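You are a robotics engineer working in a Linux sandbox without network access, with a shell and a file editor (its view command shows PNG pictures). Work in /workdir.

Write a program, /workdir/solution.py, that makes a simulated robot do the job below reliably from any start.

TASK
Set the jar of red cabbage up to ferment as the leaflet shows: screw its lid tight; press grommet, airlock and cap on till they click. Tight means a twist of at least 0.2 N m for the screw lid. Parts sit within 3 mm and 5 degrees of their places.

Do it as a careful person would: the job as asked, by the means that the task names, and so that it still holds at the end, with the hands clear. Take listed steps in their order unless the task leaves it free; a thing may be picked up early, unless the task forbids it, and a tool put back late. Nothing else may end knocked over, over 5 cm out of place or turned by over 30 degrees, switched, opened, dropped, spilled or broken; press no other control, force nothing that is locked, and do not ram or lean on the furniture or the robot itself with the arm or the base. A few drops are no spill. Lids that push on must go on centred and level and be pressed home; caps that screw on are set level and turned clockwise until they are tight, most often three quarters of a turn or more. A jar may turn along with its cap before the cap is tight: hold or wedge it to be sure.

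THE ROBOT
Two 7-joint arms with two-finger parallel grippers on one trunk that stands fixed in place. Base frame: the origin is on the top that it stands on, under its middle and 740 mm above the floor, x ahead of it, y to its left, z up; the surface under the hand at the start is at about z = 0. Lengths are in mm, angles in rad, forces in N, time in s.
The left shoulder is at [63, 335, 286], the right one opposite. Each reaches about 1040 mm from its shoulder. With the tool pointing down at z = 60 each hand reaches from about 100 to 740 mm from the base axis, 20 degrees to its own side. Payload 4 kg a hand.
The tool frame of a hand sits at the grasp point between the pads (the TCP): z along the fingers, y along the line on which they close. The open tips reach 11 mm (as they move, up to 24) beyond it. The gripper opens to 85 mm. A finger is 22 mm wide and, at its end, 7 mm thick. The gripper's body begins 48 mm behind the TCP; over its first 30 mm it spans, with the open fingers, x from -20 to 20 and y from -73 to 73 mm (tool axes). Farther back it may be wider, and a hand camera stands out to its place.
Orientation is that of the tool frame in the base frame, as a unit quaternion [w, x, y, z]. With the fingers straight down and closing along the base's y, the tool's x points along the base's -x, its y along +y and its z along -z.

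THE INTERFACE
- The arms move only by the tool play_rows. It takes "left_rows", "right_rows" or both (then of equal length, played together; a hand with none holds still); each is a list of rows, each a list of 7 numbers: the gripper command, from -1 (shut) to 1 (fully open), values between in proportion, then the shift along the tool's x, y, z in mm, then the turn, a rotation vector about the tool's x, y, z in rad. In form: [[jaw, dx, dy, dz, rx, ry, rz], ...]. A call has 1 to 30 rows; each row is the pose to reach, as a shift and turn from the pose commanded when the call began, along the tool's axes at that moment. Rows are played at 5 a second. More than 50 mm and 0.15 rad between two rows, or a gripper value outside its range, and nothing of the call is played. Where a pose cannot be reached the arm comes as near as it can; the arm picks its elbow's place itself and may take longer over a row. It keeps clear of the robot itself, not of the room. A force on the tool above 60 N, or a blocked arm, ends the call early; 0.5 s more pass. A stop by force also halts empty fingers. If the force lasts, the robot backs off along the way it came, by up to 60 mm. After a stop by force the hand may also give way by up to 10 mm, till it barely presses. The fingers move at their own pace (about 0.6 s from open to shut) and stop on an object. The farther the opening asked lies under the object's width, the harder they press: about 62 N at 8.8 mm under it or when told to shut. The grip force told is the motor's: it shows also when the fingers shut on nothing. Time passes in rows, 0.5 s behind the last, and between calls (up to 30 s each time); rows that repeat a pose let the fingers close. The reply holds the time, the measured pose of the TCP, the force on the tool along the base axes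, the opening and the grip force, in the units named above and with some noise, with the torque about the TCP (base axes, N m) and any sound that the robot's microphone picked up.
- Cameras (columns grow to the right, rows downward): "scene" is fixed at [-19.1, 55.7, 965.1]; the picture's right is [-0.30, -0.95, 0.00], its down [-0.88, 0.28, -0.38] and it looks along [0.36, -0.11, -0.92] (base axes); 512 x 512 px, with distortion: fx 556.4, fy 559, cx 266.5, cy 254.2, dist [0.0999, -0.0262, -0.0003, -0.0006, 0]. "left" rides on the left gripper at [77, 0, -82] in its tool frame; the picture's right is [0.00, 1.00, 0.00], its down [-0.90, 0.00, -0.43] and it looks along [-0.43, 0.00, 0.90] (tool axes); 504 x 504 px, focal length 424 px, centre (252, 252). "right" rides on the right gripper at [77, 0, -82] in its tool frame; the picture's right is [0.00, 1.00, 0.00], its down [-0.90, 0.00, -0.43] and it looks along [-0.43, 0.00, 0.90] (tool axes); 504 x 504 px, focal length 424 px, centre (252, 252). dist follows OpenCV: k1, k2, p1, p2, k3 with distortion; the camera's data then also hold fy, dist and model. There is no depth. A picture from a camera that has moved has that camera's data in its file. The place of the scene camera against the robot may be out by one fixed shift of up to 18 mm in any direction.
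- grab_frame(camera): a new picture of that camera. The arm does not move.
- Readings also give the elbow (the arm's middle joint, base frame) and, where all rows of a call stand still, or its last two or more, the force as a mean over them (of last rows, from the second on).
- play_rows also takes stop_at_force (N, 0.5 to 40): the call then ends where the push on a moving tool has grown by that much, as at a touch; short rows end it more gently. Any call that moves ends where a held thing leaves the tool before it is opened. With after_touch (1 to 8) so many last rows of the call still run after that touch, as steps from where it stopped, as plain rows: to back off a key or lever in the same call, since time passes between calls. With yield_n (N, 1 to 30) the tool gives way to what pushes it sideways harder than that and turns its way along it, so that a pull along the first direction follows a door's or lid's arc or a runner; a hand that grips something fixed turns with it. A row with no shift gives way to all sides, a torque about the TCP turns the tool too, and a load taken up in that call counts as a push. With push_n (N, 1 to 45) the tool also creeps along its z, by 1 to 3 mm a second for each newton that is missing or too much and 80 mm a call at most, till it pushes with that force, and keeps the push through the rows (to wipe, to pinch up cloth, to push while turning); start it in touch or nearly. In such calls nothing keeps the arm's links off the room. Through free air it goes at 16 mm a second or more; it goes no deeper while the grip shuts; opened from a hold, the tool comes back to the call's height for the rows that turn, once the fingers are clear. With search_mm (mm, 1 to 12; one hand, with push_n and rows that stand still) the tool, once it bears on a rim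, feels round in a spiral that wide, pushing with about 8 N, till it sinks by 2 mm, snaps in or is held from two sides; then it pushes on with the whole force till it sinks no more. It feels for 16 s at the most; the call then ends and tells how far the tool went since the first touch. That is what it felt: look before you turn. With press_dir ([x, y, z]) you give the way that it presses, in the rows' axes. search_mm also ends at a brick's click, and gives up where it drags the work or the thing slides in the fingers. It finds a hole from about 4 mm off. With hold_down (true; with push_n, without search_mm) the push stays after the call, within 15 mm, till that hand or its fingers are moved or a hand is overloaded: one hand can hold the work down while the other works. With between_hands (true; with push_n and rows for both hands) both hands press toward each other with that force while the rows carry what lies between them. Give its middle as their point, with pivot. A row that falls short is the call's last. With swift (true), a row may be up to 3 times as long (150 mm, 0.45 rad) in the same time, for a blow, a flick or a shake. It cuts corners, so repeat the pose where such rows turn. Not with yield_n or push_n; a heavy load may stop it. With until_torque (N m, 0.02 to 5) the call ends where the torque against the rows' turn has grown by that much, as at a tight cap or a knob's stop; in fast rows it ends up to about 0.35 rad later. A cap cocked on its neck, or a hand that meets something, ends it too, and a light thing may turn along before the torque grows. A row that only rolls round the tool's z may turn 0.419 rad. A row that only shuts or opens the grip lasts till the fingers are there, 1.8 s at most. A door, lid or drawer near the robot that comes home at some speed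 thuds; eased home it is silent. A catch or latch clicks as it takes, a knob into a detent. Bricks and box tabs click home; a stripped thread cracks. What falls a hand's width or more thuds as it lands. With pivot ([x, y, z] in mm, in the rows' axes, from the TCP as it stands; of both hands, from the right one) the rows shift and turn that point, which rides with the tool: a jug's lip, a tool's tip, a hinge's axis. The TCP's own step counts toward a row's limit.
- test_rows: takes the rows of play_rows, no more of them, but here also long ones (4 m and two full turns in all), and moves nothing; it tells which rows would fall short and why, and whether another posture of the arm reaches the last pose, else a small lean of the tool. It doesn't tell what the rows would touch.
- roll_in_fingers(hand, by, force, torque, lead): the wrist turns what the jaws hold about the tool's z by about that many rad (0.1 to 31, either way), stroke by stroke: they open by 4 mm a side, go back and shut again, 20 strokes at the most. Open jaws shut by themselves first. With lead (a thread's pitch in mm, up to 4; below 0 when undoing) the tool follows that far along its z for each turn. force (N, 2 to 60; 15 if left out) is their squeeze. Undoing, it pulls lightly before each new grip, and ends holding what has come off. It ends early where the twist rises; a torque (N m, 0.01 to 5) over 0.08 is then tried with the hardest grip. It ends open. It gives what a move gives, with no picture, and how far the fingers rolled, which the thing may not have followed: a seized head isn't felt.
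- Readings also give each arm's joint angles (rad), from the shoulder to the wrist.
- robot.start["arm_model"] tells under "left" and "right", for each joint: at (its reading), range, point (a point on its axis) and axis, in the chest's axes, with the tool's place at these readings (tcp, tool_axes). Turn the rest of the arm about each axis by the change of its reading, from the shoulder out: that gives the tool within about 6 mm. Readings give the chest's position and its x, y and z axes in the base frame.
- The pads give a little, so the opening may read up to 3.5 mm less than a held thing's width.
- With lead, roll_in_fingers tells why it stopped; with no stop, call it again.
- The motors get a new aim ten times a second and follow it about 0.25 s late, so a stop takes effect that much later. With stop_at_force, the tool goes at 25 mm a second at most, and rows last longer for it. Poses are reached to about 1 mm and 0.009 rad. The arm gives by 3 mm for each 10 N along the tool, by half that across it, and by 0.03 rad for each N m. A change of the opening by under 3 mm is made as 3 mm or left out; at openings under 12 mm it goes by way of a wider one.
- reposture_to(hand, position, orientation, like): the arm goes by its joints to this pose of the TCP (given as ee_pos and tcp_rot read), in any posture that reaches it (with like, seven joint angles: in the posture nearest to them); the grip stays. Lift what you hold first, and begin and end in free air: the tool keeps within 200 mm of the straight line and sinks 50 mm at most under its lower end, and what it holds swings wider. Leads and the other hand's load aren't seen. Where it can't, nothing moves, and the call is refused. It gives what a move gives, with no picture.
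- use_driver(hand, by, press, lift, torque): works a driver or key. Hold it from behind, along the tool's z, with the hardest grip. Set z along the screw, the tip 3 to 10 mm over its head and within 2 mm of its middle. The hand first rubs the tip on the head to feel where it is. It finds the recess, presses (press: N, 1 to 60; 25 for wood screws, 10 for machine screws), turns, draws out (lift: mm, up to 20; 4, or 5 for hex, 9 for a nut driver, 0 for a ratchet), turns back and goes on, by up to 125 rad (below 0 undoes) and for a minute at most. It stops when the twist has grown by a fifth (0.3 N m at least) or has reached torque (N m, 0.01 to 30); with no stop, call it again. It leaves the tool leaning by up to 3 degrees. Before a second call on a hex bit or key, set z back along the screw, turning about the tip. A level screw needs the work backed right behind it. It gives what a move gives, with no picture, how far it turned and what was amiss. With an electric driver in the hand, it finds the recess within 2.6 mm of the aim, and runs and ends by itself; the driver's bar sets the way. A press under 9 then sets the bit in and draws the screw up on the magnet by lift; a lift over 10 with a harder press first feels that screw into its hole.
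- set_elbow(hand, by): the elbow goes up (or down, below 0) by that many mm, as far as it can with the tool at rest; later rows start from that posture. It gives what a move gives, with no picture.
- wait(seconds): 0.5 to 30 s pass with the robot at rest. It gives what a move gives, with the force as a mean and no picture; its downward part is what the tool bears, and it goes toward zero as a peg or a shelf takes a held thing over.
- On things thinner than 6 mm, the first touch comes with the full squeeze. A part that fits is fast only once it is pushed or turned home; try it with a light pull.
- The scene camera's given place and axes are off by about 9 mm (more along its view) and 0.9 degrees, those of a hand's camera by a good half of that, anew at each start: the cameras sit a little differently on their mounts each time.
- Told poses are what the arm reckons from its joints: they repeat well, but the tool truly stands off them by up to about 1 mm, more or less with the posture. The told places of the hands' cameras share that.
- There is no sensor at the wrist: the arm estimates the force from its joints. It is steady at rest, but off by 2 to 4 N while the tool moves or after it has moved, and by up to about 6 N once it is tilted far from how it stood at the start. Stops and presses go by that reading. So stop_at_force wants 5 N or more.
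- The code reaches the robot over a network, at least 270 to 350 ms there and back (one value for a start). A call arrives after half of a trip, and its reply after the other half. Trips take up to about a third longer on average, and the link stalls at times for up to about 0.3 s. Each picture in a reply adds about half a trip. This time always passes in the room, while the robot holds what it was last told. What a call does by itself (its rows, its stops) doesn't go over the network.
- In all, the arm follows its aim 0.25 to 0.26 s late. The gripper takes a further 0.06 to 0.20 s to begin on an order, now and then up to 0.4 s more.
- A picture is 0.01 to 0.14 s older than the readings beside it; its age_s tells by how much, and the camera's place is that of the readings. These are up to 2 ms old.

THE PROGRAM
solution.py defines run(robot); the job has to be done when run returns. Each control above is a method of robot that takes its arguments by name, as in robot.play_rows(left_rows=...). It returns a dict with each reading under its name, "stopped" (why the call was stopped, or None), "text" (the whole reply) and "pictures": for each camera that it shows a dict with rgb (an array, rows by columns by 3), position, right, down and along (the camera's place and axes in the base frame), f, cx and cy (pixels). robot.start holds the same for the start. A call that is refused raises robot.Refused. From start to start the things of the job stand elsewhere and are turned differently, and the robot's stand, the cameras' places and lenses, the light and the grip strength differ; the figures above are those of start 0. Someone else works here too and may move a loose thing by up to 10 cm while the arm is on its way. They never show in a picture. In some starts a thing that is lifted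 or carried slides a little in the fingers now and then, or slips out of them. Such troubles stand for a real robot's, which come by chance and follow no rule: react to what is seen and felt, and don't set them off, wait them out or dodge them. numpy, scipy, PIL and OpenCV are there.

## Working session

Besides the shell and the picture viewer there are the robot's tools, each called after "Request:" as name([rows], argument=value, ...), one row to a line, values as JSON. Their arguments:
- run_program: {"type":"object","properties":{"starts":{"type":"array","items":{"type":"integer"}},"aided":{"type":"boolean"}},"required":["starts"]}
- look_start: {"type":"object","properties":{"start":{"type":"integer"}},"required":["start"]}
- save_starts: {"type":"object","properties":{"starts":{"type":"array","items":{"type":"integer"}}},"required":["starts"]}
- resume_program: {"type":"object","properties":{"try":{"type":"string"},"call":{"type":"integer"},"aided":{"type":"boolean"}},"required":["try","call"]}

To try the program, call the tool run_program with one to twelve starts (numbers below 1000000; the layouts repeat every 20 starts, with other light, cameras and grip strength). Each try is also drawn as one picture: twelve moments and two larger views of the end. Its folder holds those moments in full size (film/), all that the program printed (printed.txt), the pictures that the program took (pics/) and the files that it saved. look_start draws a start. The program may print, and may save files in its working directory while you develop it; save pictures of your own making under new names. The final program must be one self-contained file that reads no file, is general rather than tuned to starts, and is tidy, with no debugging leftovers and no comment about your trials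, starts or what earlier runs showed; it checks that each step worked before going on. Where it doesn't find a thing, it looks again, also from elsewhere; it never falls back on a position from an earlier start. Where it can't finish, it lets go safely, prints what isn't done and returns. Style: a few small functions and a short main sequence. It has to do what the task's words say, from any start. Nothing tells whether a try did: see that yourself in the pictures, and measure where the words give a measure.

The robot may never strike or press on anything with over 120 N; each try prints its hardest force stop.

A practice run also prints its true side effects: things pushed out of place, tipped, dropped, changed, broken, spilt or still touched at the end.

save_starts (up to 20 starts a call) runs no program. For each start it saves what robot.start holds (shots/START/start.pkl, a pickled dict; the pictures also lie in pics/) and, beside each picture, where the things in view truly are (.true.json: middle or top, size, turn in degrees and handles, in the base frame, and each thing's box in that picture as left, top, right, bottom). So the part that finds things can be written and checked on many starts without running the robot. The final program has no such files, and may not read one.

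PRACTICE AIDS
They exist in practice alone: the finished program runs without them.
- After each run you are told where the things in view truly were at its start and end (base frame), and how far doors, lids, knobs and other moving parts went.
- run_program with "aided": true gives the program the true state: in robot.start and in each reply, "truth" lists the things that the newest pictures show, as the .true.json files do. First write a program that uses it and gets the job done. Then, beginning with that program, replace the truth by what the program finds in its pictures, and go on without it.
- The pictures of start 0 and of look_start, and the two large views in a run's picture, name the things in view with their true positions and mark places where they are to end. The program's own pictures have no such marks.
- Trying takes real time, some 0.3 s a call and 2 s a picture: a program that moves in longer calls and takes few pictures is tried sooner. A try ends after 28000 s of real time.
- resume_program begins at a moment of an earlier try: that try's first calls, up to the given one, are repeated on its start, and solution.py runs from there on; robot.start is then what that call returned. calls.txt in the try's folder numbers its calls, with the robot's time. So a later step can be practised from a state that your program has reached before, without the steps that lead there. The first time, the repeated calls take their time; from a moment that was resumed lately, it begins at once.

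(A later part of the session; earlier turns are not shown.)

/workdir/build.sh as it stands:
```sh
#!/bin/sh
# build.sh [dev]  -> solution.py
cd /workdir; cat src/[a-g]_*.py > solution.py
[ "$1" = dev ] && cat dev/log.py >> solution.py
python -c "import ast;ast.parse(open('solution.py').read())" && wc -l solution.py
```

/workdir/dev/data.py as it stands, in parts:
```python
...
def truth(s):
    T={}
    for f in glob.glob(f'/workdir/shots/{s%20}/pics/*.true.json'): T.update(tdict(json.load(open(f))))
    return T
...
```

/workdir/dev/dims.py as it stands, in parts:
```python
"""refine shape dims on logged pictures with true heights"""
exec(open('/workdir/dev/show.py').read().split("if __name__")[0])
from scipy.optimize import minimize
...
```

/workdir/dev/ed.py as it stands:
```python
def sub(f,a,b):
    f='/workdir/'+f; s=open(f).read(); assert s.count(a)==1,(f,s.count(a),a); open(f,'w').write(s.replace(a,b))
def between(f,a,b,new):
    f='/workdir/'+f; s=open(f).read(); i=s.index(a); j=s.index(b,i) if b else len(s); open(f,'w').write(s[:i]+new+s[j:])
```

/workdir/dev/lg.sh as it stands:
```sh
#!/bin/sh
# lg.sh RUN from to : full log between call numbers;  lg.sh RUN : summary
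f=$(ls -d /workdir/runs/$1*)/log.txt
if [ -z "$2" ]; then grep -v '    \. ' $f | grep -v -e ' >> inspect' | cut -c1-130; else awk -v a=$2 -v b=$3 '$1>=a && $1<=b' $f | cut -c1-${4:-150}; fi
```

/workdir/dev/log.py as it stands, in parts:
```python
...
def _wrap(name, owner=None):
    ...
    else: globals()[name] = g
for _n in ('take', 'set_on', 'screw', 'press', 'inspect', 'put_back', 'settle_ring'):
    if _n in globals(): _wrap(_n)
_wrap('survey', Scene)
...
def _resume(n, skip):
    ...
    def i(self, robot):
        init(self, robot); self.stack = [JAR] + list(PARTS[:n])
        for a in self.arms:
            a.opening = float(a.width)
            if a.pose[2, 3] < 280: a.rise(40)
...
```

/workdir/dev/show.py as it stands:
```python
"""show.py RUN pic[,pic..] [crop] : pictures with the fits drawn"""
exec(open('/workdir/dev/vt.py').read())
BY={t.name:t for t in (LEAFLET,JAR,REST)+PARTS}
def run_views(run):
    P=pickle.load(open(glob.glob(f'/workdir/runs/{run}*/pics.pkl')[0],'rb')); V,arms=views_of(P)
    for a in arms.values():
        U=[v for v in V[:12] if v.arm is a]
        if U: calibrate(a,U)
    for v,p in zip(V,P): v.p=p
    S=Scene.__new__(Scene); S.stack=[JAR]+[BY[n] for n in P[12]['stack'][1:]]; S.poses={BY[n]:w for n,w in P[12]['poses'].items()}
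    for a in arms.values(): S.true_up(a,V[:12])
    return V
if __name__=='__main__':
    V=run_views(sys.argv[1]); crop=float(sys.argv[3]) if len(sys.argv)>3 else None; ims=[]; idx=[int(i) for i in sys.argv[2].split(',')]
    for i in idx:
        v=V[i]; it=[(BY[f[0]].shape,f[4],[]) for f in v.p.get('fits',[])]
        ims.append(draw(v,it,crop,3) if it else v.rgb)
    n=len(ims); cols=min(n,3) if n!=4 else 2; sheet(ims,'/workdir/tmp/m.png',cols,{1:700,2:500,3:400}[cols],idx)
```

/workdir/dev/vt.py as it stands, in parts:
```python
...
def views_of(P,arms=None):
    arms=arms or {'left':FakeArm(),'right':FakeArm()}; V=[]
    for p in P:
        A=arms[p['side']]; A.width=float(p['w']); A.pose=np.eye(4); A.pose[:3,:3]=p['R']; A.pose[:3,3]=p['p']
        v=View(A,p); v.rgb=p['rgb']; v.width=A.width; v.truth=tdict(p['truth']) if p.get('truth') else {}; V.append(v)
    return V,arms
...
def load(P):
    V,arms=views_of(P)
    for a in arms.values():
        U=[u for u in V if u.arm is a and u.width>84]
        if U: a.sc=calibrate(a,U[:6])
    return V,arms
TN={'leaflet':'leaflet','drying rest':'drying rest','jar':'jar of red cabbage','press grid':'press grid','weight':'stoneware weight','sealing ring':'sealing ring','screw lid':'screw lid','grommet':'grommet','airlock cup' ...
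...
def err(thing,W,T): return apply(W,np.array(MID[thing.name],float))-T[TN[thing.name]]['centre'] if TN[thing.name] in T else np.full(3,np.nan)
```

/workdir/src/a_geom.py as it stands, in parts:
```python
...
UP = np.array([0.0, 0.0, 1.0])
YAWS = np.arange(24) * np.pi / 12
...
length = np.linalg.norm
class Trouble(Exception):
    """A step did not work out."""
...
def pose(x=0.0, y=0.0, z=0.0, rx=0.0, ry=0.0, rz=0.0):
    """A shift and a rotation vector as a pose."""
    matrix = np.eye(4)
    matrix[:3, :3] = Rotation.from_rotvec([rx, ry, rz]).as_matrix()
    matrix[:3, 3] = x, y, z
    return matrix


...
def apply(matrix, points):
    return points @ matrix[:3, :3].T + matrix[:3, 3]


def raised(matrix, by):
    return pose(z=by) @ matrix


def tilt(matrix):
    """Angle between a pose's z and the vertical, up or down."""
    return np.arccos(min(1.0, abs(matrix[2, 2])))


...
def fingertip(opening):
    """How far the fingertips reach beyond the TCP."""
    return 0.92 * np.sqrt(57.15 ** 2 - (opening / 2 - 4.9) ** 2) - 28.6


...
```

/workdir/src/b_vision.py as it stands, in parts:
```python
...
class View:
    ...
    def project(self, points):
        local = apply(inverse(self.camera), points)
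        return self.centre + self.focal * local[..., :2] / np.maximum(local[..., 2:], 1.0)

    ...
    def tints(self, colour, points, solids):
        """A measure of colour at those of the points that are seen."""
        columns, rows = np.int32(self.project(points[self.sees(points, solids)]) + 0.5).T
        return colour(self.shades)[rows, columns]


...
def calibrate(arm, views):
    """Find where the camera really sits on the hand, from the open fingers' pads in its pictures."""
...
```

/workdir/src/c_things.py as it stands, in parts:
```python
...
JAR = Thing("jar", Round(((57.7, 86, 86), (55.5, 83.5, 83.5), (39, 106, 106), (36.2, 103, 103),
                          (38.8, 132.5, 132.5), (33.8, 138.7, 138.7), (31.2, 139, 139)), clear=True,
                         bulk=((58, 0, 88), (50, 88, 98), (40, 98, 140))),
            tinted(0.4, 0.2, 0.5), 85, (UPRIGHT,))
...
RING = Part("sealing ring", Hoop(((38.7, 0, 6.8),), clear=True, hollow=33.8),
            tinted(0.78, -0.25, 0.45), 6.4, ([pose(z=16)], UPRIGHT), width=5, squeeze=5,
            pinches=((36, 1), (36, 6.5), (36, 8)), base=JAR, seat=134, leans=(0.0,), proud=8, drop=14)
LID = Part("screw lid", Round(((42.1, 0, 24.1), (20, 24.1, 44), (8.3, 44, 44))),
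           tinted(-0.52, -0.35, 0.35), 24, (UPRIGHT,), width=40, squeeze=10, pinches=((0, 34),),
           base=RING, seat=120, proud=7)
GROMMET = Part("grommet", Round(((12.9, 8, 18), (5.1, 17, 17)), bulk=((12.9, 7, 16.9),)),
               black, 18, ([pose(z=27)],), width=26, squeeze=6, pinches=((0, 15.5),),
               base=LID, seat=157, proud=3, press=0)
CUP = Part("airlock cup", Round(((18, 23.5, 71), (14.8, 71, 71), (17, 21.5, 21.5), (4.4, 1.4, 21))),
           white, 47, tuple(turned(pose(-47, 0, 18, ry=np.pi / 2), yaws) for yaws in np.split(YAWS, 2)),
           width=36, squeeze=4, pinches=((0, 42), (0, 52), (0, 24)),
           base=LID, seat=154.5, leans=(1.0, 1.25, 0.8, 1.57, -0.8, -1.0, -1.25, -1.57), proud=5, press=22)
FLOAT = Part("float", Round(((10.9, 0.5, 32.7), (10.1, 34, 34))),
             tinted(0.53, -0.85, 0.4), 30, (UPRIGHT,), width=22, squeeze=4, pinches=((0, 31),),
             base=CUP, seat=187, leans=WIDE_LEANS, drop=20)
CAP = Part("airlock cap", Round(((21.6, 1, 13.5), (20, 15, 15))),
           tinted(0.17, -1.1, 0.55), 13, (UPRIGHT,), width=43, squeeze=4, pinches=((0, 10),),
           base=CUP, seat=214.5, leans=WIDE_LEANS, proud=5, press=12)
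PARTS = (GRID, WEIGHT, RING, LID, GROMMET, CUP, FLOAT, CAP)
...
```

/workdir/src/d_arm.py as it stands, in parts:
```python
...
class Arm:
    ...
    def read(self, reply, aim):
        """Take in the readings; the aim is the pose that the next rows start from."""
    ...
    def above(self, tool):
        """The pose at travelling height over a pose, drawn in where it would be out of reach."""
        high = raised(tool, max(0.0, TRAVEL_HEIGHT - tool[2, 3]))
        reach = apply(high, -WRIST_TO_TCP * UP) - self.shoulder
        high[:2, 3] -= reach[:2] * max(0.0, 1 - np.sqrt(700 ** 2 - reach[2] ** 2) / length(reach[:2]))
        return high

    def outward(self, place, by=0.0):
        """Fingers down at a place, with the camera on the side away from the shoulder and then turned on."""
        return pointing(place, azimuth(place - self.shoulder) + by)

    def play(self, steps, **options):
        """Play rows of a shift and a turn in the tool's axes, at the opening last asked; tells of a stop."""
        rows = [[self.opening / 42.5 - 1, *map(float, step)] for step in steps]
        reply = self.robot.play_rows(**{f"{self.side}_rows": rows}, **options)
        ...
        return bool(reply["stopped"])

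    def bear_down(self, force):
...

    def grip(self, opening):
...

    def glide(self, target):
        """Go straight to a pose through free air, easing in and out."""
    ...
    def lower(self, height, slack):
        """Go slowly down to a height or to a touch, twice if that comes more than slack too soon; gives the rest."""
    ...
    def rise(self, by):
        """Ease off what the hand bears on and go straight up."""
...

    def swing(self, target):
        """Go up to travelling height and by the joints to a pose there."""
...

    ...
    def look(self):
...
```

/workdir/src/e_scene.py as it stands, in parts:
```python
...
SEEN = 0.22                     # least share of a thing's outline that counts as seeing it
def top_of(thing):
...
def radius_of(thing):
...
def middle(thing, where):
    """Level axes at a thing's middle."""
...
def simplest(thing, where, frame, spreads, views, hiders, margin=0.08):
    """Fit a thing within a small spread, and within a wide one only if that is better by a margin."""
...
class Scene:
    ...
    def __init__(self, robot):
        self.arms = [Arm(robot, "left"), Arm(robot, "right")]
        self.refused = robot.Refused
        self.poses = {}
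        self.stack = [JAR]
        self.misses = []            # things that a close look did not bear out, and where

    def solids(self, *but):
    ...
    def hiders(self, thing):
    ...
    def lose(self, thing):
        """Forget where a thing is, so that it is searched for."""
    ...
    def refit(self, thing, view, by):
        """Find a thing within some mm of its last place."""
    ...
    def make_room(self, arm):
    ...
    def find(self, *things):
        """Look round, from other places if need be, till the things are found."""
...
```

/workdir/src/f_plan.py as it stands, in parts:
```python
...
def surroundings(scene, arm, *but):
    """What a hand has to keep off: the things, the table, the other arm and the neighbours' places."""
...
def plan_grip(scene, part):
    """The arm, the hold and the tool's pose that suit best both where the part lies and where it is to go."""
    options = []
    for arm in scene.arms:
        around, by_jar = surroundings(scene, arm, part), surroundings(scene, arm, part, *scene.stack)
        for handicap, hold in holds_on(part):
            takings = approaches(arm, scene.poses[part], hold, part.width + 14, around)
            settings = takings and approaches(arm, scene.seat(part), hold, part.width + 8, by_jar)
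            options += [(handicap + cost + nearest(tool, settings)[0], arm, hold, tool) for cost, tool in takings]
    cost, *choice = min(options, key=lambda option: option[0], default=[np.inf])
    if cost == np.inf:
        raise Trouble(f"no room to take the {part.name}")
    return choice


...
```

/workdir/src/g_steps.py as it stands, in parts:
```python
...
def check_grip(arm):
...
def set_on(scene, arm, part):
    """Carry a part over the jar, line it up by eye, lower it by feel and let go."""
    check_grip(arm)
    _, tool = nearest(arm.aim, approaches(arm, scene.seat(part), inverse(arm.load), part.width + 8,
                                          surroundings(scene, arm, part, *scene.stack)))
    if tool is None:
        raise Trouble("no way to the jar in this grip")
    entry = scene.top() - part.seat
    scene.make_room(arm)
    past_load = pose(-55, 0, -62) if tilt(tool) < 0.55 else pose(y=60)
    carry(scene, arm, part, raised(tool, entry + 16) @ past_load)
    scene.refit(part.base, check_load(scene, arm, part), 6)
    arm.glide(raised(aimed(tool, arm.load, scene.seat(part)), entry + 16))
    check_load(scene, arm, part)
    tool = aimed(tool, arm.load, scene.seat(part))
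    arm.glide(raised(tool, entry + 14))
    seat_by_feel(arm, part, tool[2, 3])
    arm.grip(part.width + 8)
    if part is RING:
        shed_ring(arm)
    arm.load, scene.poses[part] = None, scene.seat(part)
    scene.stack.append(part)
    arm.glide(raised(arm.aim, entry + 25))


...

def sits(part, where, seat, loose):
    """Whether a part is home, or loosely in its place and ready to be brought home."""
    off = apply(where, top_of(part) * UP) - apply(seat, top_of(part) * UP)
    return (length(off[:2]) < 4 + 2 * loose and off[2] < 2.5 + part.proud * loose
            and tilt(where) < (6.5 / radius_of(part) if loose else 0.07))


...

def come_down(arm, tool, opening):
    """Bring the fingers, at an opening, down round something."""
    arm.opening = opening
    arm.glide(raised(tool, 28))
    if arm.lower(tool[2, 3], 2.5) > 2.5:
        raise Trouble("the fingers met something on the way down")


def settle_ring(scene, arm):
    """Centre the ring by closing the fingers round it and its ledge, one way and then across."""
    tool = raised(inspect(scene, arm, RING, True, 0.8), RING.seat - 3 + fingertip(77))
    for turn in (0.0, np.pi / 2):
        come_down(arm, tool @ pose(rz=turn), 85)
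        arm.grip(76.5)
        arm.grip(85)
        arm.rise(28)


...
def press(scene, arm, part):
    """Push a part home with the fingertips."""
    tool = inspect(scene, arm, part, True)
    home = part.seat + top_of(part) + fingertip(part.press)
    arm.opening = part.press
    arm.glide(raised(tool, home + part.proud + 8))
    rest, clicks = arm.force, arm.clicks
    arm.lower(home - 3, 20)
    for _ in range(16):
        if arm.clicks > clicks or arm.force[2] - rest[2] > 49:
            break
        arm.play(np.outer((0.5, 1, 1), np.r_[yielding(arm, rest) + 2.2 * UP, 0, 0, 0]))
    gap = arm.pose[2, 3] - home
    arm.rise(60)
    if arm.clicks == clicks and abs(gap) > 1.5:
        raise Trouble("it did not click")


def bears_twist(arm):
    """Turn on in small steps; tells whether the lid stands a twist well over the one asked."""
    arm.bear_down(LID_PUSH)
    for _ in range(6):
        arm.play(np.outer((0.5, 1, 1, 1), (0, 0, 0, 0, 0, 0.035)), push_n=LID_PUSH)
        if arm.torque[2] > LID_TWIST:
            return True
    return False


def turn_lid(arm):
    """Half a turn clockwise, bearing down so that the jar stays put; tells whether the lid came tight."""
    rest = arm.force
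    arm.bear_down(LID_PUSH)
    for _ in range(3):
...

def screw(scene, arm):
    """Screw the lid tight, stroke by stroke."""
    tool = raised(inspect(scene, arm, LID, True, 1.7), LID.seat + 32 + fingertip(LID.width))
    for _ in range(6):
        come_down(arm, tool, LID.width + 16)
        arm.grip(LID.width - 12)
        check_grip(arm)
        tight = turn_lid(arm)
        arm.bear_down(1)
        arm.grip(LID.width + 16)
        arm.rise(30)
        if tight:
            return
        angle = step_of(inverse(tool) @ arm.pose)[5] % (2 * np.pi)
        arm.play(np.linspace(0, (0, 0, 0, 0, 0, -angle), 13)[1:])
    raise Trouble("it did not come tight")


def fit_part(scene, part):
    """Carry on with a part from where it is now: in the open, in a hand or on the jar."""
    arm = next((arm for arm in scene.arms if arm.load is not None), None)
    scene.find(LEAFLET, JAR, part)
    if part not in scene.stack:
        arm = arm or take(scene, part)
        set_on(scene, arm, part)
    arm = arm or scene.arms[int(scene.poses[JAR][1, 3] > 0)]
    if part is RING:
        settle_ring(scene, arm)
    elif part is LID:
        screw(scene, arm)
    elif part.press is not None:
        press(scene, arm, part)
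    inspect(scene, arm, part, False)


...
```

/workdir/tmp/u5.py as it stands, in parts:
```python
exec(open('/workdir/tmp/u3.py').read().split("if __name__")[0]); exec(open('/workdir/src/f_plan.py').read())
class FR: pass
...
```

```bash
cd /workdir && python - <<'EOF'
import sys; sys.path.insert(0,'dev'); from ed import *
between('src/g_steps.py','def sits(part','def come_down','''def sits(part, off, lean, loose):
    """Whether a part is home, or loosely in its place and ready to be brought home."""
    if loose:
        return length(off[:2]) < 6 and off[2] < 2.5 + part.proud and lean < 6.5 / radius_of(part)
    return length(off[:2]) < (2.7 if part is FLOAT else 4) and off[2] < 2.5 and lean < 0.07


def inspect(scene, arm, part, loose, yaw=0.0):
    """Check from above, and if need be from another side, that a part sits on the jar.

    Gives the pose of the tool over its seat, at the table's height, and how far its top is off sideways.
    """
    proud, top = part.proud * loose, top_of(part) * UP
    spreads = (1.5, 1.5, 0.5 + proud / 2, 0, 0, 0), (5, 5, 6, 0.12, 0.12, 0)
    for turn in (yaw, -1.0):
        scene.find(JAR)
        tool = arm.outward(apply(scene.seat(part), top + (proud + 55) * UP), turn)
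        scene.make_room(arm)
        arm.swing(arm.above(tool))
        arm.opening = 85
        arm.glide(tool)
        view = arm.look()
        if LID in scene.fast:
            scene.refit(CUP if part is FLOAT else LID, view, 6)
        seat = scene.seat(part)
        where, score = simplest(part, raised(seat, proud / 2), middle(part, seat), spreads, [view], scene.hiders(part),
                                0.1 if loose else 0.2)
        off = apply(where, top) - apply(seat, top)
        if score > SEEN and sits(part, off, tilt(where), loose):
            tool[:3, 3] = *seat[:2, 3], 0
            return tool, off[:2]
        if turn == yaw and LID not in scene.fast:
            scene.lose(JAR)
    if part not in scene.fast and (loose or part not in FINISH):
        scene.stack.remove(part)
        scene.poses[part] = where
        if score < SEEN:
            scene.lose(part)
    raise Trouble("it does not sit right")


def over(scene, arm, part, yaw=0.0):
    """The tool's pose, at the table's height, over a part that sits loosely on the jar."""
    tool, off = inspect(scene, arm, part, True, yaw)
    return pose(*off / 2) @ tool


''')
sub('src/g_steps.py','''def settle_ring(scene, arm):''','''def settle_ring(scene, arm, ring):''')
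sub('src/g_steps.py','''raised(inspect(scene, arm, RING, True, 0.8), RING.seat - 3''','''raised(over(scene, arm, ring, 0.8), ring.seat - 3''')
sub('src/g_steps.py','''    tool = inspect(scene, arm, part, True)
    home''','''    tool = over(scene, arm, part)
    home''')
sub('src/g_steps.py','''        raise Trouble("it did not click")
''','''        raise Trouble("it did not click")
    scene.fast.add(part)


def centre_float(scene, arm, part):
    """If the float hangs off the middle, slide it over with a light touch of the shut fingertips."""
    tool, off = inspect(scene, arm, part, True)
    scene.fast.add(part)
    if length(off) > 2:
        touch = part.seat + top_of(part) + fingertip(0)
        arm.opening = 0
        arm.glide(pose(*off / 2, touch + 12) @ tool)
        arm.lower(touch - 5, 12)
        arm.bear_down(5)
        arm.play(np.outer((0.3, 0.6, 1, 1), np.r_[-off @ arm.pose[:2, :3], 0, 0, 0]))
        arm.rise(40)
''')
sub('src/g_steps.py','def screw(scene, arm):','def screw(scene, arm, lid):')
between('src/g_steps.py','    tool = raised(inspect(scene, arm, LID, True, 1.7)','        arm.rise(30)','''    tool = raised(over(scene, arm, lid, 1.7), lid.seat + 32 + fingertip(lid.width))
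    scene.fast.add(lid)
    for _ in range(6):
        come_down(arm, tool, lid.width + 16)
        arm.grip(lid.width - 12)
        check_grip(arm)
        tight = turn_lid(arm)
        arm.bear_down(1)
        arm.grip(lid.width + 16)
''')
between('src/g_steps.py','    if part is RING:\n        settle_ring','    inspect(scene, arm, part, False)','''    if part in FINISH:
        FINISH[part](scene, arm, part)
''')
sub('src/g_steps.py','def fit_part(scene, part):','FINISH = {RING: settle_ring, LID: screw, GROMMET: press, CUP: press, FLOAT: centre_float, CAP: press}\n\n\ndef fit_part(scene, part):')
sub('src/e_scene.py','''        self.misses = []  ''','''        self.fast = set()           # parts on the jar that are not to be taken off again
        self.misses = []  ''')
sub('src/f_plan.py','''        around, by_jar = surroundings(scene, arm, part), surroundings(scene, arm, part, *scene.stack)
''','''        by_jar = surroundings(scene, arm, part, *scene.stack)
        on_jar = length((scene.poses[part] - scene.poses[JAR])[:2, 3]) < 15
        around = by_jar if on_jar else surroundings(scene, arm, part)
''')
sub('dev/log.py',"for _n in ('take', 'set_on', 'screw', 'press', 'inspect', 'put_back', 'settle_ring'):\n    if _n in globals(): _wrap(_n)","for _n in ('take', 'set_on', 'screw', 'press', 'inspect', 'put_back', 'settle_ring', 'centre_float'):\n    if _n in globals(): _wrap(_n)\nFINISH = {k: globals()[v.__name__] for k, v in FINISH.items()}")
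sub('dev/log.py',"self.stack = [JAR] + list(PARTS[:n])","self.stack = [JAR] + list(PARTS[:n]); self.fast = set(PARTS[3:min(n, skip)])")
EOF
./build.sh dev; python -c "import solution"
```

```text
1218 solution.py
```

Request:
run_program(starts=[4,5], aided=true)

```text
start 4: the program ran to its end; ended at 2643 s after 778 calls; force stops 0; side effects: none; picture: runs/033_start4/film.png
truly, at the start (base frame, mm): jar of red cabbage middle [297.0, -6.0, 70.0], turned -87.0 degrees; press grid middle [333.0, -161.0, 16.0], turned -104.0 degrees; stoneware weight middle [422.0, -168.0, 13.0], turned 27.0 degrees; sealing ring middle [227.0, 146.0, 19.0], turned -76.0 degrees; float middle [167.0, 5.0, 17.0], turned 109.0 degrees; screw lid middle [125.0, -120.0, 22.0], turned 72.0 degrees; grommet middle [340.0, 147.0, 36.0], turned -76.0 degrees; airlock cup middle [183.0, 288.0, 18.0], turned 88.0 degrees; airlock cap middle [331.0, 289.0, 8.0], turned 153.0 degrees; leaflet middle [518.0, 123.0, 133.0], turned -90.0 degrees; leaflet middle [721.0, 180.0, 133.0], turned 90.0 degrees; drying rest middle [271.0, 157.0, 17.0], turned -76.0 degrees; orange t-shirt middle [757.0, -219.0, 36.0], its own corners (two of the hem, then the upper outer ends) [[836.0, -215.0, 5.0], [764.0, -223.0, 5.0], [708.0, -121.0, 5.0], [812.0, -296.0, 5.0]], the middle of its top edge [673.0, -196.0, 9.0], 20% lying open; enamel basin middle [760.0, -210.0, 40.0], turned 90.0 degrees
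truly, at the end (base frame, mm): jar of red cabbage middle [299.0, -7.0, 70.0], turned -87.0 degrees; float middle [167.0, 5.0, 17.0], turned 109.0 degrees; screw lid middle [299.0, -7.0, 142.0], turned -115.0 degrees; grommet middle [340.0, 147.0, 36.0], turned -76.0 degrees; airlock cup middle [183.0, 288.0, 18.0], turned 88.0 degrees; airlock cap middle [331.0, 289.0, 8.0], turned 153.0 degrees; knurled nut middle [255.0, -490.0, 205.0], turned -90.0 degrees; copper hopper middle [255.0, -490.0, 144.0], turned -90.0 degrees; coffee mill middle [255.0, -490.0, 103.0], turned -90.0 degrees; grounds drawer middle [237.0, -490.0, 44.0], turned -90.0 degrees; scrap tray middle [240.0, -655.0, 14.0], turned -90.0 degrees; leaflet middle [529.0, -640.0, 133.0], turned -90.0 degrees; mill crank middle [345.0, -733.0, 19.0], turned -90.0 degrees; new burr middle [220.0, -360.0, 41.0], turned -90.0 degrees
solution.py:319: RuntimeWarning: invalid value encountered in divide
  shown, total = (cv2.filter2D(layer, -1, np.float32(zone / zone.sum()), borderType=cv2.BORDER_CONSTANT)
grommet: not found: grommet
grommet: not found: grommet
grommet: not found: grommet
grommet: not found: grommet
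grommet: not found: grommet
grommet: not found: grommet
grommet: not found: grommet
Not done: grommet, airlock cup, float, airlock cap

start 5: the program ran to its end; ended at 2574 s after 776 calls; force stops 0; side effects: none; picture: runs/033_start5/film.png
truly, at the start (base frame, mm): jar of red cabbage middle [269.0, -46.0, 70.0], turned -83.0 degrees; press grid middle [280.0, -270.0, 16.0], turned 141.0 degrees; stoneware weight middle [95.0, -106.0, 13.0], turned -92.0 degrees; sealing ring middle [141.0, 109.0, 19.0], turned -93.0 degrees; float middle [119.0, 5.0, 17.0], turned 100.0 degrees; screw lid middle [430.0, -237.0, 22.0], turned 81.0 degrees; grommet middle [250.0, 77.0, 36.0], turned -93.0 degrees; airlock cup middle [335.0, 265.0, 18.0], turned 159.0 degrees; airlock cap middle [148.0, 207.0, 8.0], turned -48.0 degrees; leaflet middle [523.0, 61.0, 133.0], turned -91.0 degrees; drying rest middle [186.0, 107.0, 17.0], turned -93.0 degrees; leaflet middle [721.0, 130.0, 133.0], turned 90.0 degrees
truly, at the end (base frame, mm): jar of red cabbage middle [270.0, -46.0, 70.0], turned -83.0 degrees; stoneware weight middle [269.0, -46.0, 122.0], turned -92.0 degrees; float middle [119.0, 5.0, 17.0], turned 100.0 degrees; screw lid middle [270.0, -46.0, 142.0], turned -99.0 degrees; grommet middle [250.0, 77.0, 36.0], turned -93.0 degrees; airlock cup middle [335.0, 265.0, 18.0], turned 159.0 degrees; airlock cap middle [148.0, 207.0, 8.0], turned -48.0 degrees; knurled nut middle [255.0, -540.0, 205.0], turned -90.0 degrees; copper hopper middle [255.0, -540.0, 144.0], turned -90.0 degrees; coffee mill middle [255.0, -540.0, 103.0], turned -90.0 degrees; scrap tray middle [240.0, -705.0, 14.0], turned -90.0 degrees; leaflet middle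 [529.0, -690.0, 133.0], turned -90.0 degrees; new burr middle [220.0, -410.0, 41.0], turned -90.0 degrees
solution.py:319: RuntimeWarning: invalid value encountered in divide
  shown, total = (cv2.filter2D(layer, -1, np.float32(zone / zone.sum()), borderType=cv2.BORDER_CONSTANT)
grommet: not found: grommet
grommet: not found: grommet
grommet: not found: grommet
grommet: not found: grommet
grommet: not found: grommet
grommet: not found: grommet
grommet: not found: grommet
Not done: grommet, airlock cup, float, airlock cap
```

```bash
cd /workdir && for s in 4 5; do dev/lg.sh 033_start$s | head -62 | cut -c1-125; done
```

```text
  0     0 >> survey  
 30    82 search leaflet (array([519.9, 121.6, 133. ]), 0)  46 31 30 27 29 46 46
 30    82 search jar (array([297.1,  -7.2,  70. ]), 0)  26 26 26
 30    82 search drying rest (array([270.5, 156.8,  17. ]), 0)  55 25 7 17 12 55 55
 30    82 search press grid (array([ 332.3, -162.3,   15.5]), 0)  32 32 43
 30    82 search weight (array([ 420.7, -168.5,   12.5]), 0)  46 46 49
 30    82 search sealing ring (array([226.8, 145.6,  19.2]), 0)  47 0 0 47 51
 30    82 search screw lid (array([ 123.8, -120.2,   22. ]), 0)  48 48 53
 30    82 search grommet None 
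 30    82 search airlock cup (array([182.6, 286.9,  18. ]), 90)  37 16 5 0 12 34 0 4 13 0 36 37
 30    82 search float (array([166.9,   4. ,  17. ]), 0)  48 48 49
 30    82 search airlock cap (array([330.4, 289.5,   7.5]), 0)  52 52 55
 30    82 search leaflet (array([519.7, 122.1, 133. ]), 0)  32 48 31 31 24 48 48
 30    82 search jar (array([296.9,  -6.5,  70. ]), 0)  29 29 29
 30    82 search drying rest (array([270.6, 156.7,  17. ]), 0)  60 27 7 7 17 60 60
 30    82 search press grid (array([ 331.3, -162. ,   15.5]), 0)  59 59 59
 30    82 search weight (array([ 420. , -168.9,   12.5]), 0)  61 61 63
 30    82 search sealing ring (array([226.8, 145.7,  19.2]), 0)  51 0 0 0 51 53
 30    82 search screw lid (array([ 123.4, -120.3,   22. ]), 0)  68 68 69
 30    82 search grommet None 
 30    82 search airlock cup (array([182.8, 287. ,  18. ]), 90)  42 16 7 12 0 37 11 16 13 0 42 42
 30    82 search float (array([166.7,   4.3,  17. ]), 0)  59 59 60
 30    82 search airlock cap (array([330.7, 289. ,   7.5]), 0)  58 58 58
 30    82 >> take  press grid
 34   130 fit pic12 press grid 0.66 moved [1.1 0.4 0. ] tilt 0.0 err [-0.6 -0.5 -0.5] true [333.0, -161.0, 16.0] tilt 0
 36   133 fit pic13 press grid 0.58 moved [-0.3  0.2  0. ] tilt 0.0 err [-0.9 -0.3 -0.5] true [333.0, -161.0, 16.0] tilt 0
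 40   142 >> set_on  left press grid
 43   147 fit pic14 press grid 0.56/55/56 moved [-0.  -0.   0.7] tilt 0.0 err [ 0.2 -0.5  0.9] true [250.0, 21.0, 232.0] tilt
 43   147 fit pic14 jar 0.46 moved [ 0.5 -0.1  0. ] tilt 0.0 err [ 0.3 -0.6  0. ] true [297.0, -6.0, 70.0] tilt 0
 45   150 fit pic15 press grid 0.56/55/56 moved [ 0.1 -0.1  0. ] tilt 0.4 err [ 0.1 -0.2  0.4] true [298.0, -7.0, 170.0] tilt
 53   167 fit pic16 press grid 0.60/60/60 moved [ 0.3 -0.8  0.6] tilt 0.0 err [-0.4 -0.4  0.1] true [298.0, -7.0, 121.0] tilt
 53   167 >> take  weight
 57   179 fit pic17 weight 0.62 moved [1.8 0.2 0. ] tilt 0.0 err [-0.2 -0.6 -0.5] true [422.0, -168.0, 13.0] tilt 0
 59   182 fit pic18 weight 0.54 moved [0.2 0.2 0. ] tilt 0.0 err [ 0.  -0.5 -0.5] true [422.0, -168.0, 13.0] tilt 0
 63   191 >> set_on  left weight
 66   196 fit pic19 weight 0.51/50/59 moved [-0.  -0.1  1.2] tilt 0.5 err [ 0.3 -1.   0.6] true [345.0, 21.0, 230.0] tilt 0
 66   196 fit pic19 press grid 0.55 moved [ 0.6 -0.8  0. ] tilt 0.0 err [-0.1 -0.4 -0.5] true [298.0, -7.0, 121.0] tilt 0
 68   199 fit pic20 weight 0.55/45/55 moved [ 0.1  0.2 -0.9] tilt 2.1 err [ 0.7 -0.3 -0.4] true [298.0, -7.0, 167.0] tilt 0
 76   219 fit pic21 weight 0.59/58/60 moved [-0.2 -0.9 -0.8] tilt 0.0 err [-0.3 -0.3 -1.3] true [298.0, -8.0, 122.0] tilt 0
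 76   219 >> take  sealing ring
 81   238 fit pic22 sealing ring 0.68 moved [ 0.1 -1.2  0. ] tilt 0.0 err [-0.1 -1.5  0.2] true [227.0, 146.0, 19.0] tilt 0
 83   240 fit pic23 sealing ring 0.68 moved [-0.1 -0.5  0. ] tilt 0.0 err [-0.2 -2.   0.2] true [227.0, 146.0, 19.0] tilt 0
 87   249 >> set_on  right sealing ring
 90   254 fit pic24 sealing ring 0.80/60/80 moved [-0.3 -0.3  3.7] tilt 0.5 err [-0.2 -1.  -0.3] true [312.0, -61.0, 224.0] t
 90   254 fit pic24 jar 0.48 moved [-0.5 -0.2  0. ] tilt 0.0 err [ 0.4 -1.6  0. ] true [297.0, -6.0, 70.0] tilt 0
 92   257 fit pic25 sealing ring 0.68/68/71 moved [ 0.1 -0.1 -0.1] tilt 0.5 err [ 0.1 -1.4 -0.2] true [298.0, -7.0, 158.0] ti
 98   268 >> settle_ring  right sealing ring
102   274 fit pic26 sealing ring 0.88/87/89 moved [ 0.2 -0.1 -3.9] tilt 0.0 err [-0.4 -1.6  0.3] true [298.0, -6.0, 137.0] ti
116   309 fit pic27 sealing ring 0.88/88/88 moved [-0.3  0.2  0.1] tilt 0.0 err [-0.9 -1.3  0.3] true [298.0, -6.0, 137.0] ti
116   309 >> take  screw lid
121   328 fit pic28 screw lid 0.70 moved [ 1.4 -0.1  0. ] tilt 0.0 err [-0.2 -0.4  0. ] true [125.0, -120.0, 22.0] tilt 0
123   330 fit pic29 screw lid 0.68 moved [ 0.  -0.3  0. ] tilt 0.0 err [-0.2 -0.7  0. ] true [125.0, -120.0, 22.0] tilt 0
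127   339 >> set_on  left screw lid
130   344 fit pic30 screw lid 0.59/59/68 moved [-0.4  0.2 -0. ] tilt 0.3 err [-0.5  0.1  0.6] true [245.0, 6.0, 240.0] tilt 0
130   344 fit pic30 sealing ring 0.58 moved [0.4 0.8 0. ] tilt 0.0 err [-0.2 -0.8  0.2] true [298.0, -6.0, 137.0] tilt 0
132   347 fit pic31 screw lid 0.57/57/65 moved [ 0.2 -0.   0.2] tilt 0.0 err [-0.5 -0.2  0.1] true [299.0, -7.0, 179.0] tilt 
136   356 >> screw  left screw lid
140   365 fit pic32 screw lid 0.69/69/70 moved [-0.1 -0.1  3.2] tilt 0.0 err [-0.4 -0.9  0.7] true [298.0, -6.0, 148.0] tilt 
189   509 fit pic33 screw lid 0.60 moved [ 0.6 -0.1  0. ] tilt 0.0 err [-0.6  0.1  0. ] true [299.0, -7.0, 142.0] tilt 0
189   509 fit pic33 screw lid 0.60/59/60 moved [ 0.1 -0.1  0.3] tilt 0.0 err [-0.5  0.1  0.3] true [299.0, -7.0, 142.0] tilt 
189   509 >> survey  
217   588 search leaflet (array([519.7, 122.1, 133. ]), 0)  49 32 32 29 31 49 49
  0     0 >> survey  
 29    78 search leaflet (array([525.9,  61. , 133. ]), 0)  48 31 34 29 28 48 48
 29    78 search jar (array([268.6, -45.7,  70. ]), 0)  27 27 27
 29    78 search drying rest (array([186.2, 107.1,  17. ]), 0)  53 25 11 22 34 53 53
 29    78 search press grid (array([ 280.7, -270.9,   15.5]), 0)  50 9 50 55
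 29    78 search weight (array([  94.4, -107.2,   12.5]), 0)  58 58 59
 29    78 search sealing ring (array([140.8, 109.4,  19.2]), 0)  42 0 0 0 0 0 42 44
 29    78 search screw lid (array([ 430.6, -236.8,   22. ]), 0)  68 68 75
 29    78 search grommet None 
 29    78 search airlock cup (array([335.5, 264.5,  18. ]), 90)  41 12 17 7 10 37 13 6 14 9 41 46
 29    78 search float (array([118.7,   4.3,  17. ]), 0)  55 55 56
 29    78 search airlock cap (array([147.8, 207.3,   7.5]), 0)  51 51 53
 29    78 search leaflet (array([525.3,  61.1, 133. ]), 0)  54 28 36 35 33 54 54
 29    78 search jar (array([268.7, -45.8,  70. ]), 0)  30 30 30
 29    78 search drying rest (array([186.7, 106.8,  17. ]), 0)  63 29 14 23 24 63 62
 29    78 search press grid (array([ 280.7, -271. ,   15.5]), 0)  56 56 57
 29    78 search weight (array([  94.6, -107. ,   12.5]), 0)  61 61 62
 29    78 search sealing ring (array([141.3, 109.1,  19.2]), 0)  49 0 0 0 0 49 49
 29    78 search screw lid (array([ 430.5, -236.7,   22. ]), 0)  74 74 76
 29    78 search grommet None 
 29    78 search airlock cup (array([335.1, 264.5,  18. ]), 90)  47 12 17 7 5 41 13 6 0 14 47 47
 29    78 search float (array([118.9,   4.2,  17. ]), 0)  59 59 60
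 29    78 search airlock cap (array([148.2, 207.1,   7.5]), 0)  58 58 58
 29    78 >> take  press grid
 33   128 fit pic12 press grid 0.66 moved [-0.5  0.1  0. ] tilt 0.0 err [ 0.2 -0.9 -0.5] true [280.0, -270.0, 16.0] tilt 0
 35   130 fit pic13 press grid 0.63 moved [-0.2 -0.1  0. ] tilt 0.0 err [-0.1 -0.9 -0.5] true [280.0, -270.0, 16.0] tilt 0
 39   138 >> set_on  left press grid
 42   143 fit pic14 press grid 0.59/59/62 moved [ 0.1 -0.2 -0.9] tilt 1.0 err [ 0.  -0.6 -0.5] true [242.0, -93.0, 232.0] til
 42   143 fit pic14 jar 0.40 moved [ 0.1 -0.8  0. ] tilt 0.0 err [-0.2 -0.5  0. ] true [269.0, -46.0, 70.0] tilt 0
 44   146 fit pic15 press grid 0.60/60/61 moved [0.  0.4 0.5] tilt 0.4 err [ 0.8 -0.7  0. ] true [268.0, -45.0, 171.0] tilt 0
 52   168 fit pic16 press grid 0.65/64/65 moved [-0.2  0.5  0. ] tilt 0.0 err [-0.4 -0.  -0.5] true [269.0, -46.0, 121.0] til
 52   168 >> take  weight
 56   176 fit pic17 weight 0.73 moved [0.2 0.2 0. ] tilt 0.0 err [-0.2 -0.8 -0.5] true [95.0, -106.0, 13.0] tilt 0
 58   178 fit pic18 weight 0.69 moved [0.  0.4 0. ] tilt 0.0 err [-0.2 -0.4 -0.5] true [95.0, -106.0, 13.0] tilt 0
 62   187 >> set_on  left weight
 65   192 fit pic19 weight 0.61/61/62 moved [ 0.3 -0.5  1.1] tilt 0.5 err [ 0.5 -0.3  1.4] true [241.0, 1.0, 229.0] tilt 0
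 65   192 fit pic19 press grid 0.68 moved [-0.4  0.2  0. ] tilt 0.0 err [-0.6 -0.3 -0.5] true [269.0, -46.0, 121.0] tilt 0
 67   194 fit pic20 weight 0.55/54/56 moved [-0.1  0.1 -0.1] tilt 0.7 err [ 0.5 -0.2  1.4] true [268.0, -46.0, 166.0] tilt 0
 75   209 fit pic21 weight 0.65/0/65 moved [-1.2  3.5 -4.8] tilt 2.0 err [-0.6  2.7 -5.3] true [268.0, -46.0, 122.0] tilt 0
 75   209 >> take  sealing ring
 80   228 fit pic22 sealing ring 0.70 moved [0.5 0.2 0. ] tilt 0.0 err [0.9 0.3 0.2] true [141.0, 109.0, 19.0] tilt 0
 82   230 fit pic23 sealing ring 0.62 moved [ 0.4 -0.1  0. ] tilt 0.0 err [1.3 0.1 0.2] true [141.0, 109.0, 19.0] tilt 0
 86   239 >> set_on  right sealing ring
 89   244 fit pic24 sealing ring 0.84/84/85 moved [-0.6 -0.2  0.9] tilt 0.0 err [ 0.5 -0.2  0.4] true [268.0, -101.0, 221.0] 
 89   244 fit pic24 jar 0.46 moved [1.3 0.3 0. ] tilt 0.0 err [ 0.6 -0.1  0. ] true [269.0, -46.0, 70.0] tilt 0
 91   246 fit pic25 sealing ring 0.74/73/74 moved [ 0.  -0.1  0.1] tilt 0.7 err [ 0.2 -0.   0.9] true [270.0, -46.0, 157.0] t
 97   257 >> settle_ring  right sealing ring
101   263 fit pic26 sealing ring 0.92/91/92 moved [-0.4  0.5 -3.5] tilt 0.0 err [0.2 0.4 0.7] true [269.0, -46.0, 137.0] tilt
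115   297 fit pic27 sealing ring 0.88/88/88 moved [-0.4  0.2  0.5] tilt 0.0 err [0.2 0.1 0.7] true [269.0, -46.0, 137.0] tilt
115   297 >> take  screw lid
120   314 fit pic28 screw lid 0.73 moved [ 0.1 -0.2  0. ] tilt 0.0 err [0.6 0.2 0. ] true [430.0, -237.0, 22.0] tilt 0
122   317 fit pic29 screw lid 0.60 moved [0.2 0.3 0. ] tilt 0.0 err [0.8 0.5 0. ] true [430.0, -237.0, 22.0] tilt 0
126   325 >> set_on  left screw lid
130   333 fit pic30 screw lid 0.60/59/62 moved [-0.8 -0.3  0.5] tilt 0.7 err [0.5 0.  0.2] true [316.0, -18.0, 241.0] tilt 0
130   333 fit pic30 sealing ring 0.68 moved [-0.4  0.5  0. ] tilt 0.0 err [0.2 0.4 0.2] true [269.0, -46.0, 137.0] tilt 0
132   335 fit pic31 screw lid 0.66/65/68 moved [ 0.2  0.  -0.2] tilt 0.3 err [0.3 0.4 0.5] true [269.0, -46.0, 178.0] tilt 0
136   344 >> screw  left screw lid
140   358 fit pic32 screw lid 0.77/76/77 moved [-0.  -0.5  3.4] tilt 0.0 err [ 0.2 -0.   0.9] true [269.0, -46.0, 148.0] tilt
187   494 fit pic33 screw lid 0.71 moved [ 0.3 -0.2  0. ] tilt 0.0 err [-0.5  0.2  0. ] true [270.0, -46.0, 142.0] tilt 0
187   494 fit pic33 screw lid 0.72/72/72 moved [ 0.1 -0.2  0.6] tilt 0.0 err [-0.3  0.   0.6] true [270.0, -46.0, 142.0] tilt
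187   494 >> survey  
215   570 search leaflet (array([525.2,  61.3, 133. ]), 0)  56 36 35 32 32 56 56
```

```bash
cd /workdir && python - <<'EOF'
import sys; sys.path.insert(0,'dev'); from ed import *
sub('src/c_things.py','black, 18, ([pose(z=27)],)','black, 17, ([pose(z=27)],)')
EOF
cat tmp/u8.py; python dev/show.py 033_start5 16,19,20,21; ls -la runs/033_start5/pics.pkl
```

```text
exec(open('/workdir/dev/vt.py').read())
_m=match; LOG=[]; _lp=likely_poses; CON=[]
def match(*a,**k):
    r=_m(*a,**k); LOG.append(r[1]); return r
def likely_poses(*a,**k):
    r=_lp(*a,**k); CON.extend(c for _,c in r); return r
_s=Scene.search; OUT={}
def search(self,th,V):
    LOG.clear(); CON.clear(); r=_s(self,th,V); OUT[th]=(list(LOG),list(CON)); return r
Scene.search=search
for run in sys.argv[1:]:
    P=pickle.load(open(glob.glob(f'/workdir/runs/{run}*/pics.pkl')[0],'rb')); V,arms=views_of(P[:12])
    for a in arms.values(): calibrate(a,[v for v in V if v.arm is a])
    T={}; [T.update(v.truth) for v in V]
    S=Scene.__new__(Scene); S.poses={}; S.stack=[JAR]; S.misses=[]; t0=time.time()
    S.search_all(V); [S.true_up(a,V) for a in arms.values()]; S.search_all(V)
    out=[]
    for th,(L,C) in OUT.items():
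        rank=np.sort(np.array(L[:len(C)])*C)[::-1]; e=length(err(th,S.poses[th],T)) if th in S.poses else -1
        out.append('%s %d %.0f'%(th.name[-4:],100*L[-2],e)+(' !%.2f'%(rank[1]/rank[0]) if len(rank)>1 and rank[1]>0.5*rank[0] else ''))
    print(run,' | '.join(out),'%.0fs'%(time.time()-t0))
-rw-r--r-- 1 agent agent 219084219 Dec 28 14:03 runs/033_start5/pics.pkl
```

View /workdir/tmp/m.png

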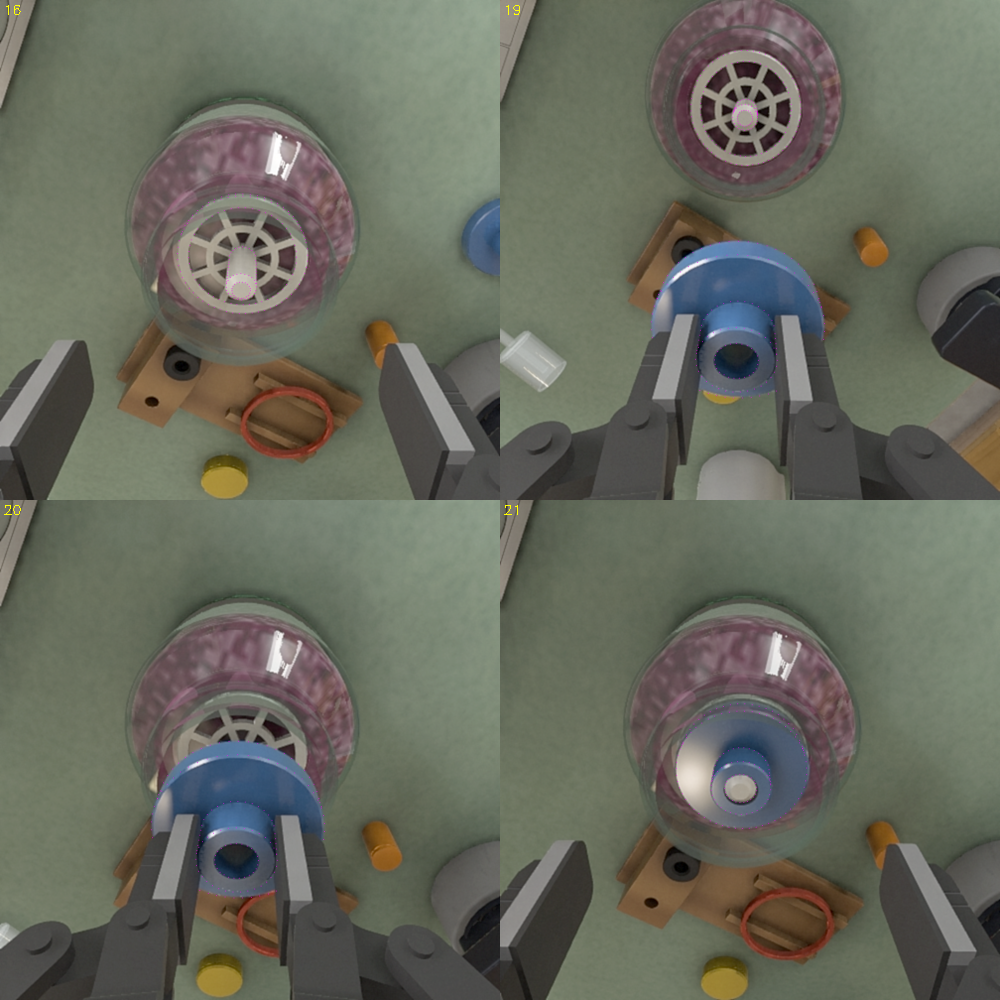

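```bash
cd /workdir && ls -d runs/*/pics.pkl | xargs -n1 dirname | xargs -n1 basename | tr '\n' ' '; df -h /workdir | tail -1; cat > tmp/u12.py <<'EOF'
exec(open('/workdir/dev/show.py').read().split("if __name__")[0])
import collections
D=collections.defaultdict(list)
for f in sorted(glob.glob('/workdir/runs/*/pics.pkl')):
    run=f.split('/')[3]
    P=pickle.load(open(f,'rb'))[:70]
    if len(P)<13 or 'poses' not in P[12]: continue
    try: V,arms=views_of(P)
    except Exception as e: print(run,e); continue
    cast={}
    for side,a in arms.items():
        U=[v for v in V[:12] if v.arm is a]
        if not U: continue
        calibrate(a,U); pts=np.array([(10.8,s*46.8,z) for s in(-1,1) for z in np.linspace(-22,4,8)])
        c=np.median([u.shades[tuple(np.int32(u.project(apply(u.tool,pts))+.5).T[::-1].clip(0,503))] for u in U],(0,1)); cast[side]=np.array([c[0]-c[1],c[2]-c[1]]); print(run,side,cast[side],c[1].round(2),end=' | ')
    print()
    for i,(v,p) in enumerate(zip(V,P)):
        for ft in p.get('fits',[]):
            th=BY[ft[0]]; t=v.truth.get(TN[th.name])
            if th not in PARTS or t is None or length(err(th,ft[4],v.truth))>7: continue
            r,_,h=th.shape.cylinders[0]; pts=apply(ft[4],(r-2.4)*np.column_stack([np.cos(YAWS),np.sin(YAWS),0*YAWS])+h*UP)
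            hid=[s for n,w in p['poses'].items() if n!=th.name and not(th.name in p['stack'] and n in p['stack'][:p['stack'].index(th.name)]) and not (p['load'] is not None and length((w-v.tool)[:3,3])>80 and length((ft[4]-v.tool)[:3,3])<60) for s in BY[n].shape.solids(w)]
            tt=v.tints(th.colour,pts,hid); ch=v.tints(lambda s:s[...,[0,2]]-s[...,[1,1]],pts,hid)
            if len(tt): D[th.name].append((tt.mean(),run,i,np.median(ch,0),cast[p['side']]))
for n,L in D.items():
    L.sort(key=lambda x:x[0]); C=np.array([l[3] for l in L]); K=np.array([l[4] for l in L])
    print(n,len(L),'min',[('%.2f'%l[0],l[1][:3]+l[1][9:],l[2]) for l in L[:3]],'med %.2f'%L[len(L)//2][0],'chroma',C.mean(0),C.std(0),'balanced',(C-K).mean(0),(C-K).std(0))
EOF
timeout 500 python tmp/u12.py
```

```text
019_start1 020_start1 023_start2 024_start2 027_start2 028_start2 028_start3 029_start3 030_start3 031_start3 032_start3 033_start4 033_start5 /dev/vda        252G  3.0G   79G   4% /
019_start1 left [-0.08  0.04] 4.84 | 019_start1 right [-0.05  0.03] 4.93 | 
020_start1 left [-0.09  0.04] 4.85 | 020_start1 right [-0.05  0.04] 4.94 | 
023_start2 left [-0.01  0.01] 4.94 | 023_start2 right [-0.02  0.05] 4.93 | 
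024_start2 left [-0.01  0.01] 4.92 | 024_start2 right [-0.02  0.05] 4.94 | 
027_start2 left [-0.01  0.01] 4.92 | 027_start2 right [-0.02  0.06] 4.93 | 
028_start2 left [-0.01  0.01] 4.94 | 028_start2 right [-0.02  0.05] 4.93 | 
028_start3 left [-0.02 -0.03] 4.66 | 028_start3 right [ 0.01 -0.01] 4.8 | 
029_start3 left [-0.   -0.03] 4.67 | 029_start3 right [-0.   -0.02] 4.68 | 
030_start3 left [-0.   -0.06] 4.68 | 030_start3 right [-0.01 -0.02] 4.79 | 
031_start3 left [-0.01 -0.05] 4.67 | 031_start3 right [ 0.   -0.02] 4.76 | 
032_start3 left [-0.   -0.05] 4.68 | 032_start3 right [-0.01 -0.02] 4.87 | 
033_start4 left [-0.01 -0.02] 4.68 | 033_start4 right [0.01 0.01] 4.8 | 
033_start5 left [ 0.04 -0.05] 4.8 | 033_start5 right [-0.01 -0.01] 4.93 | 
press grid 55 min [('0.45', '0191', 19), ('0.76', '0283', 14), ('0.83', '0201', 28)] med 0.97 chroma [-0.01 -0.01] [0.07 0.07] balanced [ 0.01 -0.02] [0.05 0.06]
weight 40 min [('0.15', '0335', 21), ('0.17', '0334', 21), ('0.26', '0282', 21)] med 0.69 chroma [-0.32  0.36] [0.1  0.09] balanced [-0.3   0.35] [0.09 0.08]
sealing ring 41 min [('0.57', '0242', 24), ('0.58', '0282', 24), ('0.59', '0242', 25)] med 0.76 chroma [ 0.84 -0.23] [0.03 0.04] balanced [ 0.86 -0.25] [0.04 0.04]
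screw lid 68 min [('0.41', '0334', 33), ('0.41', '0334', 33), ('0.50', '0335', 33)] med 0.79 chroma [-0.49 -0.36] [0.06 0.02] balanced [-0.49 -0.35] [0.05 0.02]
grommet 17 min [('0.13', '0303', 69), ('0.22', '0303', 62), ('0.22', '0303', 55)] med 0.88 chroma [ 0.01 -0.01] [0.02 0.02] balanced [0.02 0.01] [0.02 0.02]
airlock cup 23 min [('0.19', '0303', 69), ('0.20', '0303', 62), ('0.22', '0303', 55)] med 0.73 chroma [-0.06 -0.03] [0.03 0.03] balanced [-0.05 -0.01] [0.03 0.03]
float 10 min [('0.43', '0323', 20), ('0.44', '0323', 21), ('0.45', '0313', 20)] med 0.59 chroma [ 0.47 -0.87] [0.02 0.05] balanced [ 0.47 -0.85] [0.02 0.05]
airlock cap 14 min [('0.42', '0313', 26), ('0.43', '0323', 26), ('0.44', '0313', 25)] med 0.58 chroma [ 0.15 -1.07] [0.03 0.25] balanced [ 0.15 -1.05] [0.03 0.25]
```

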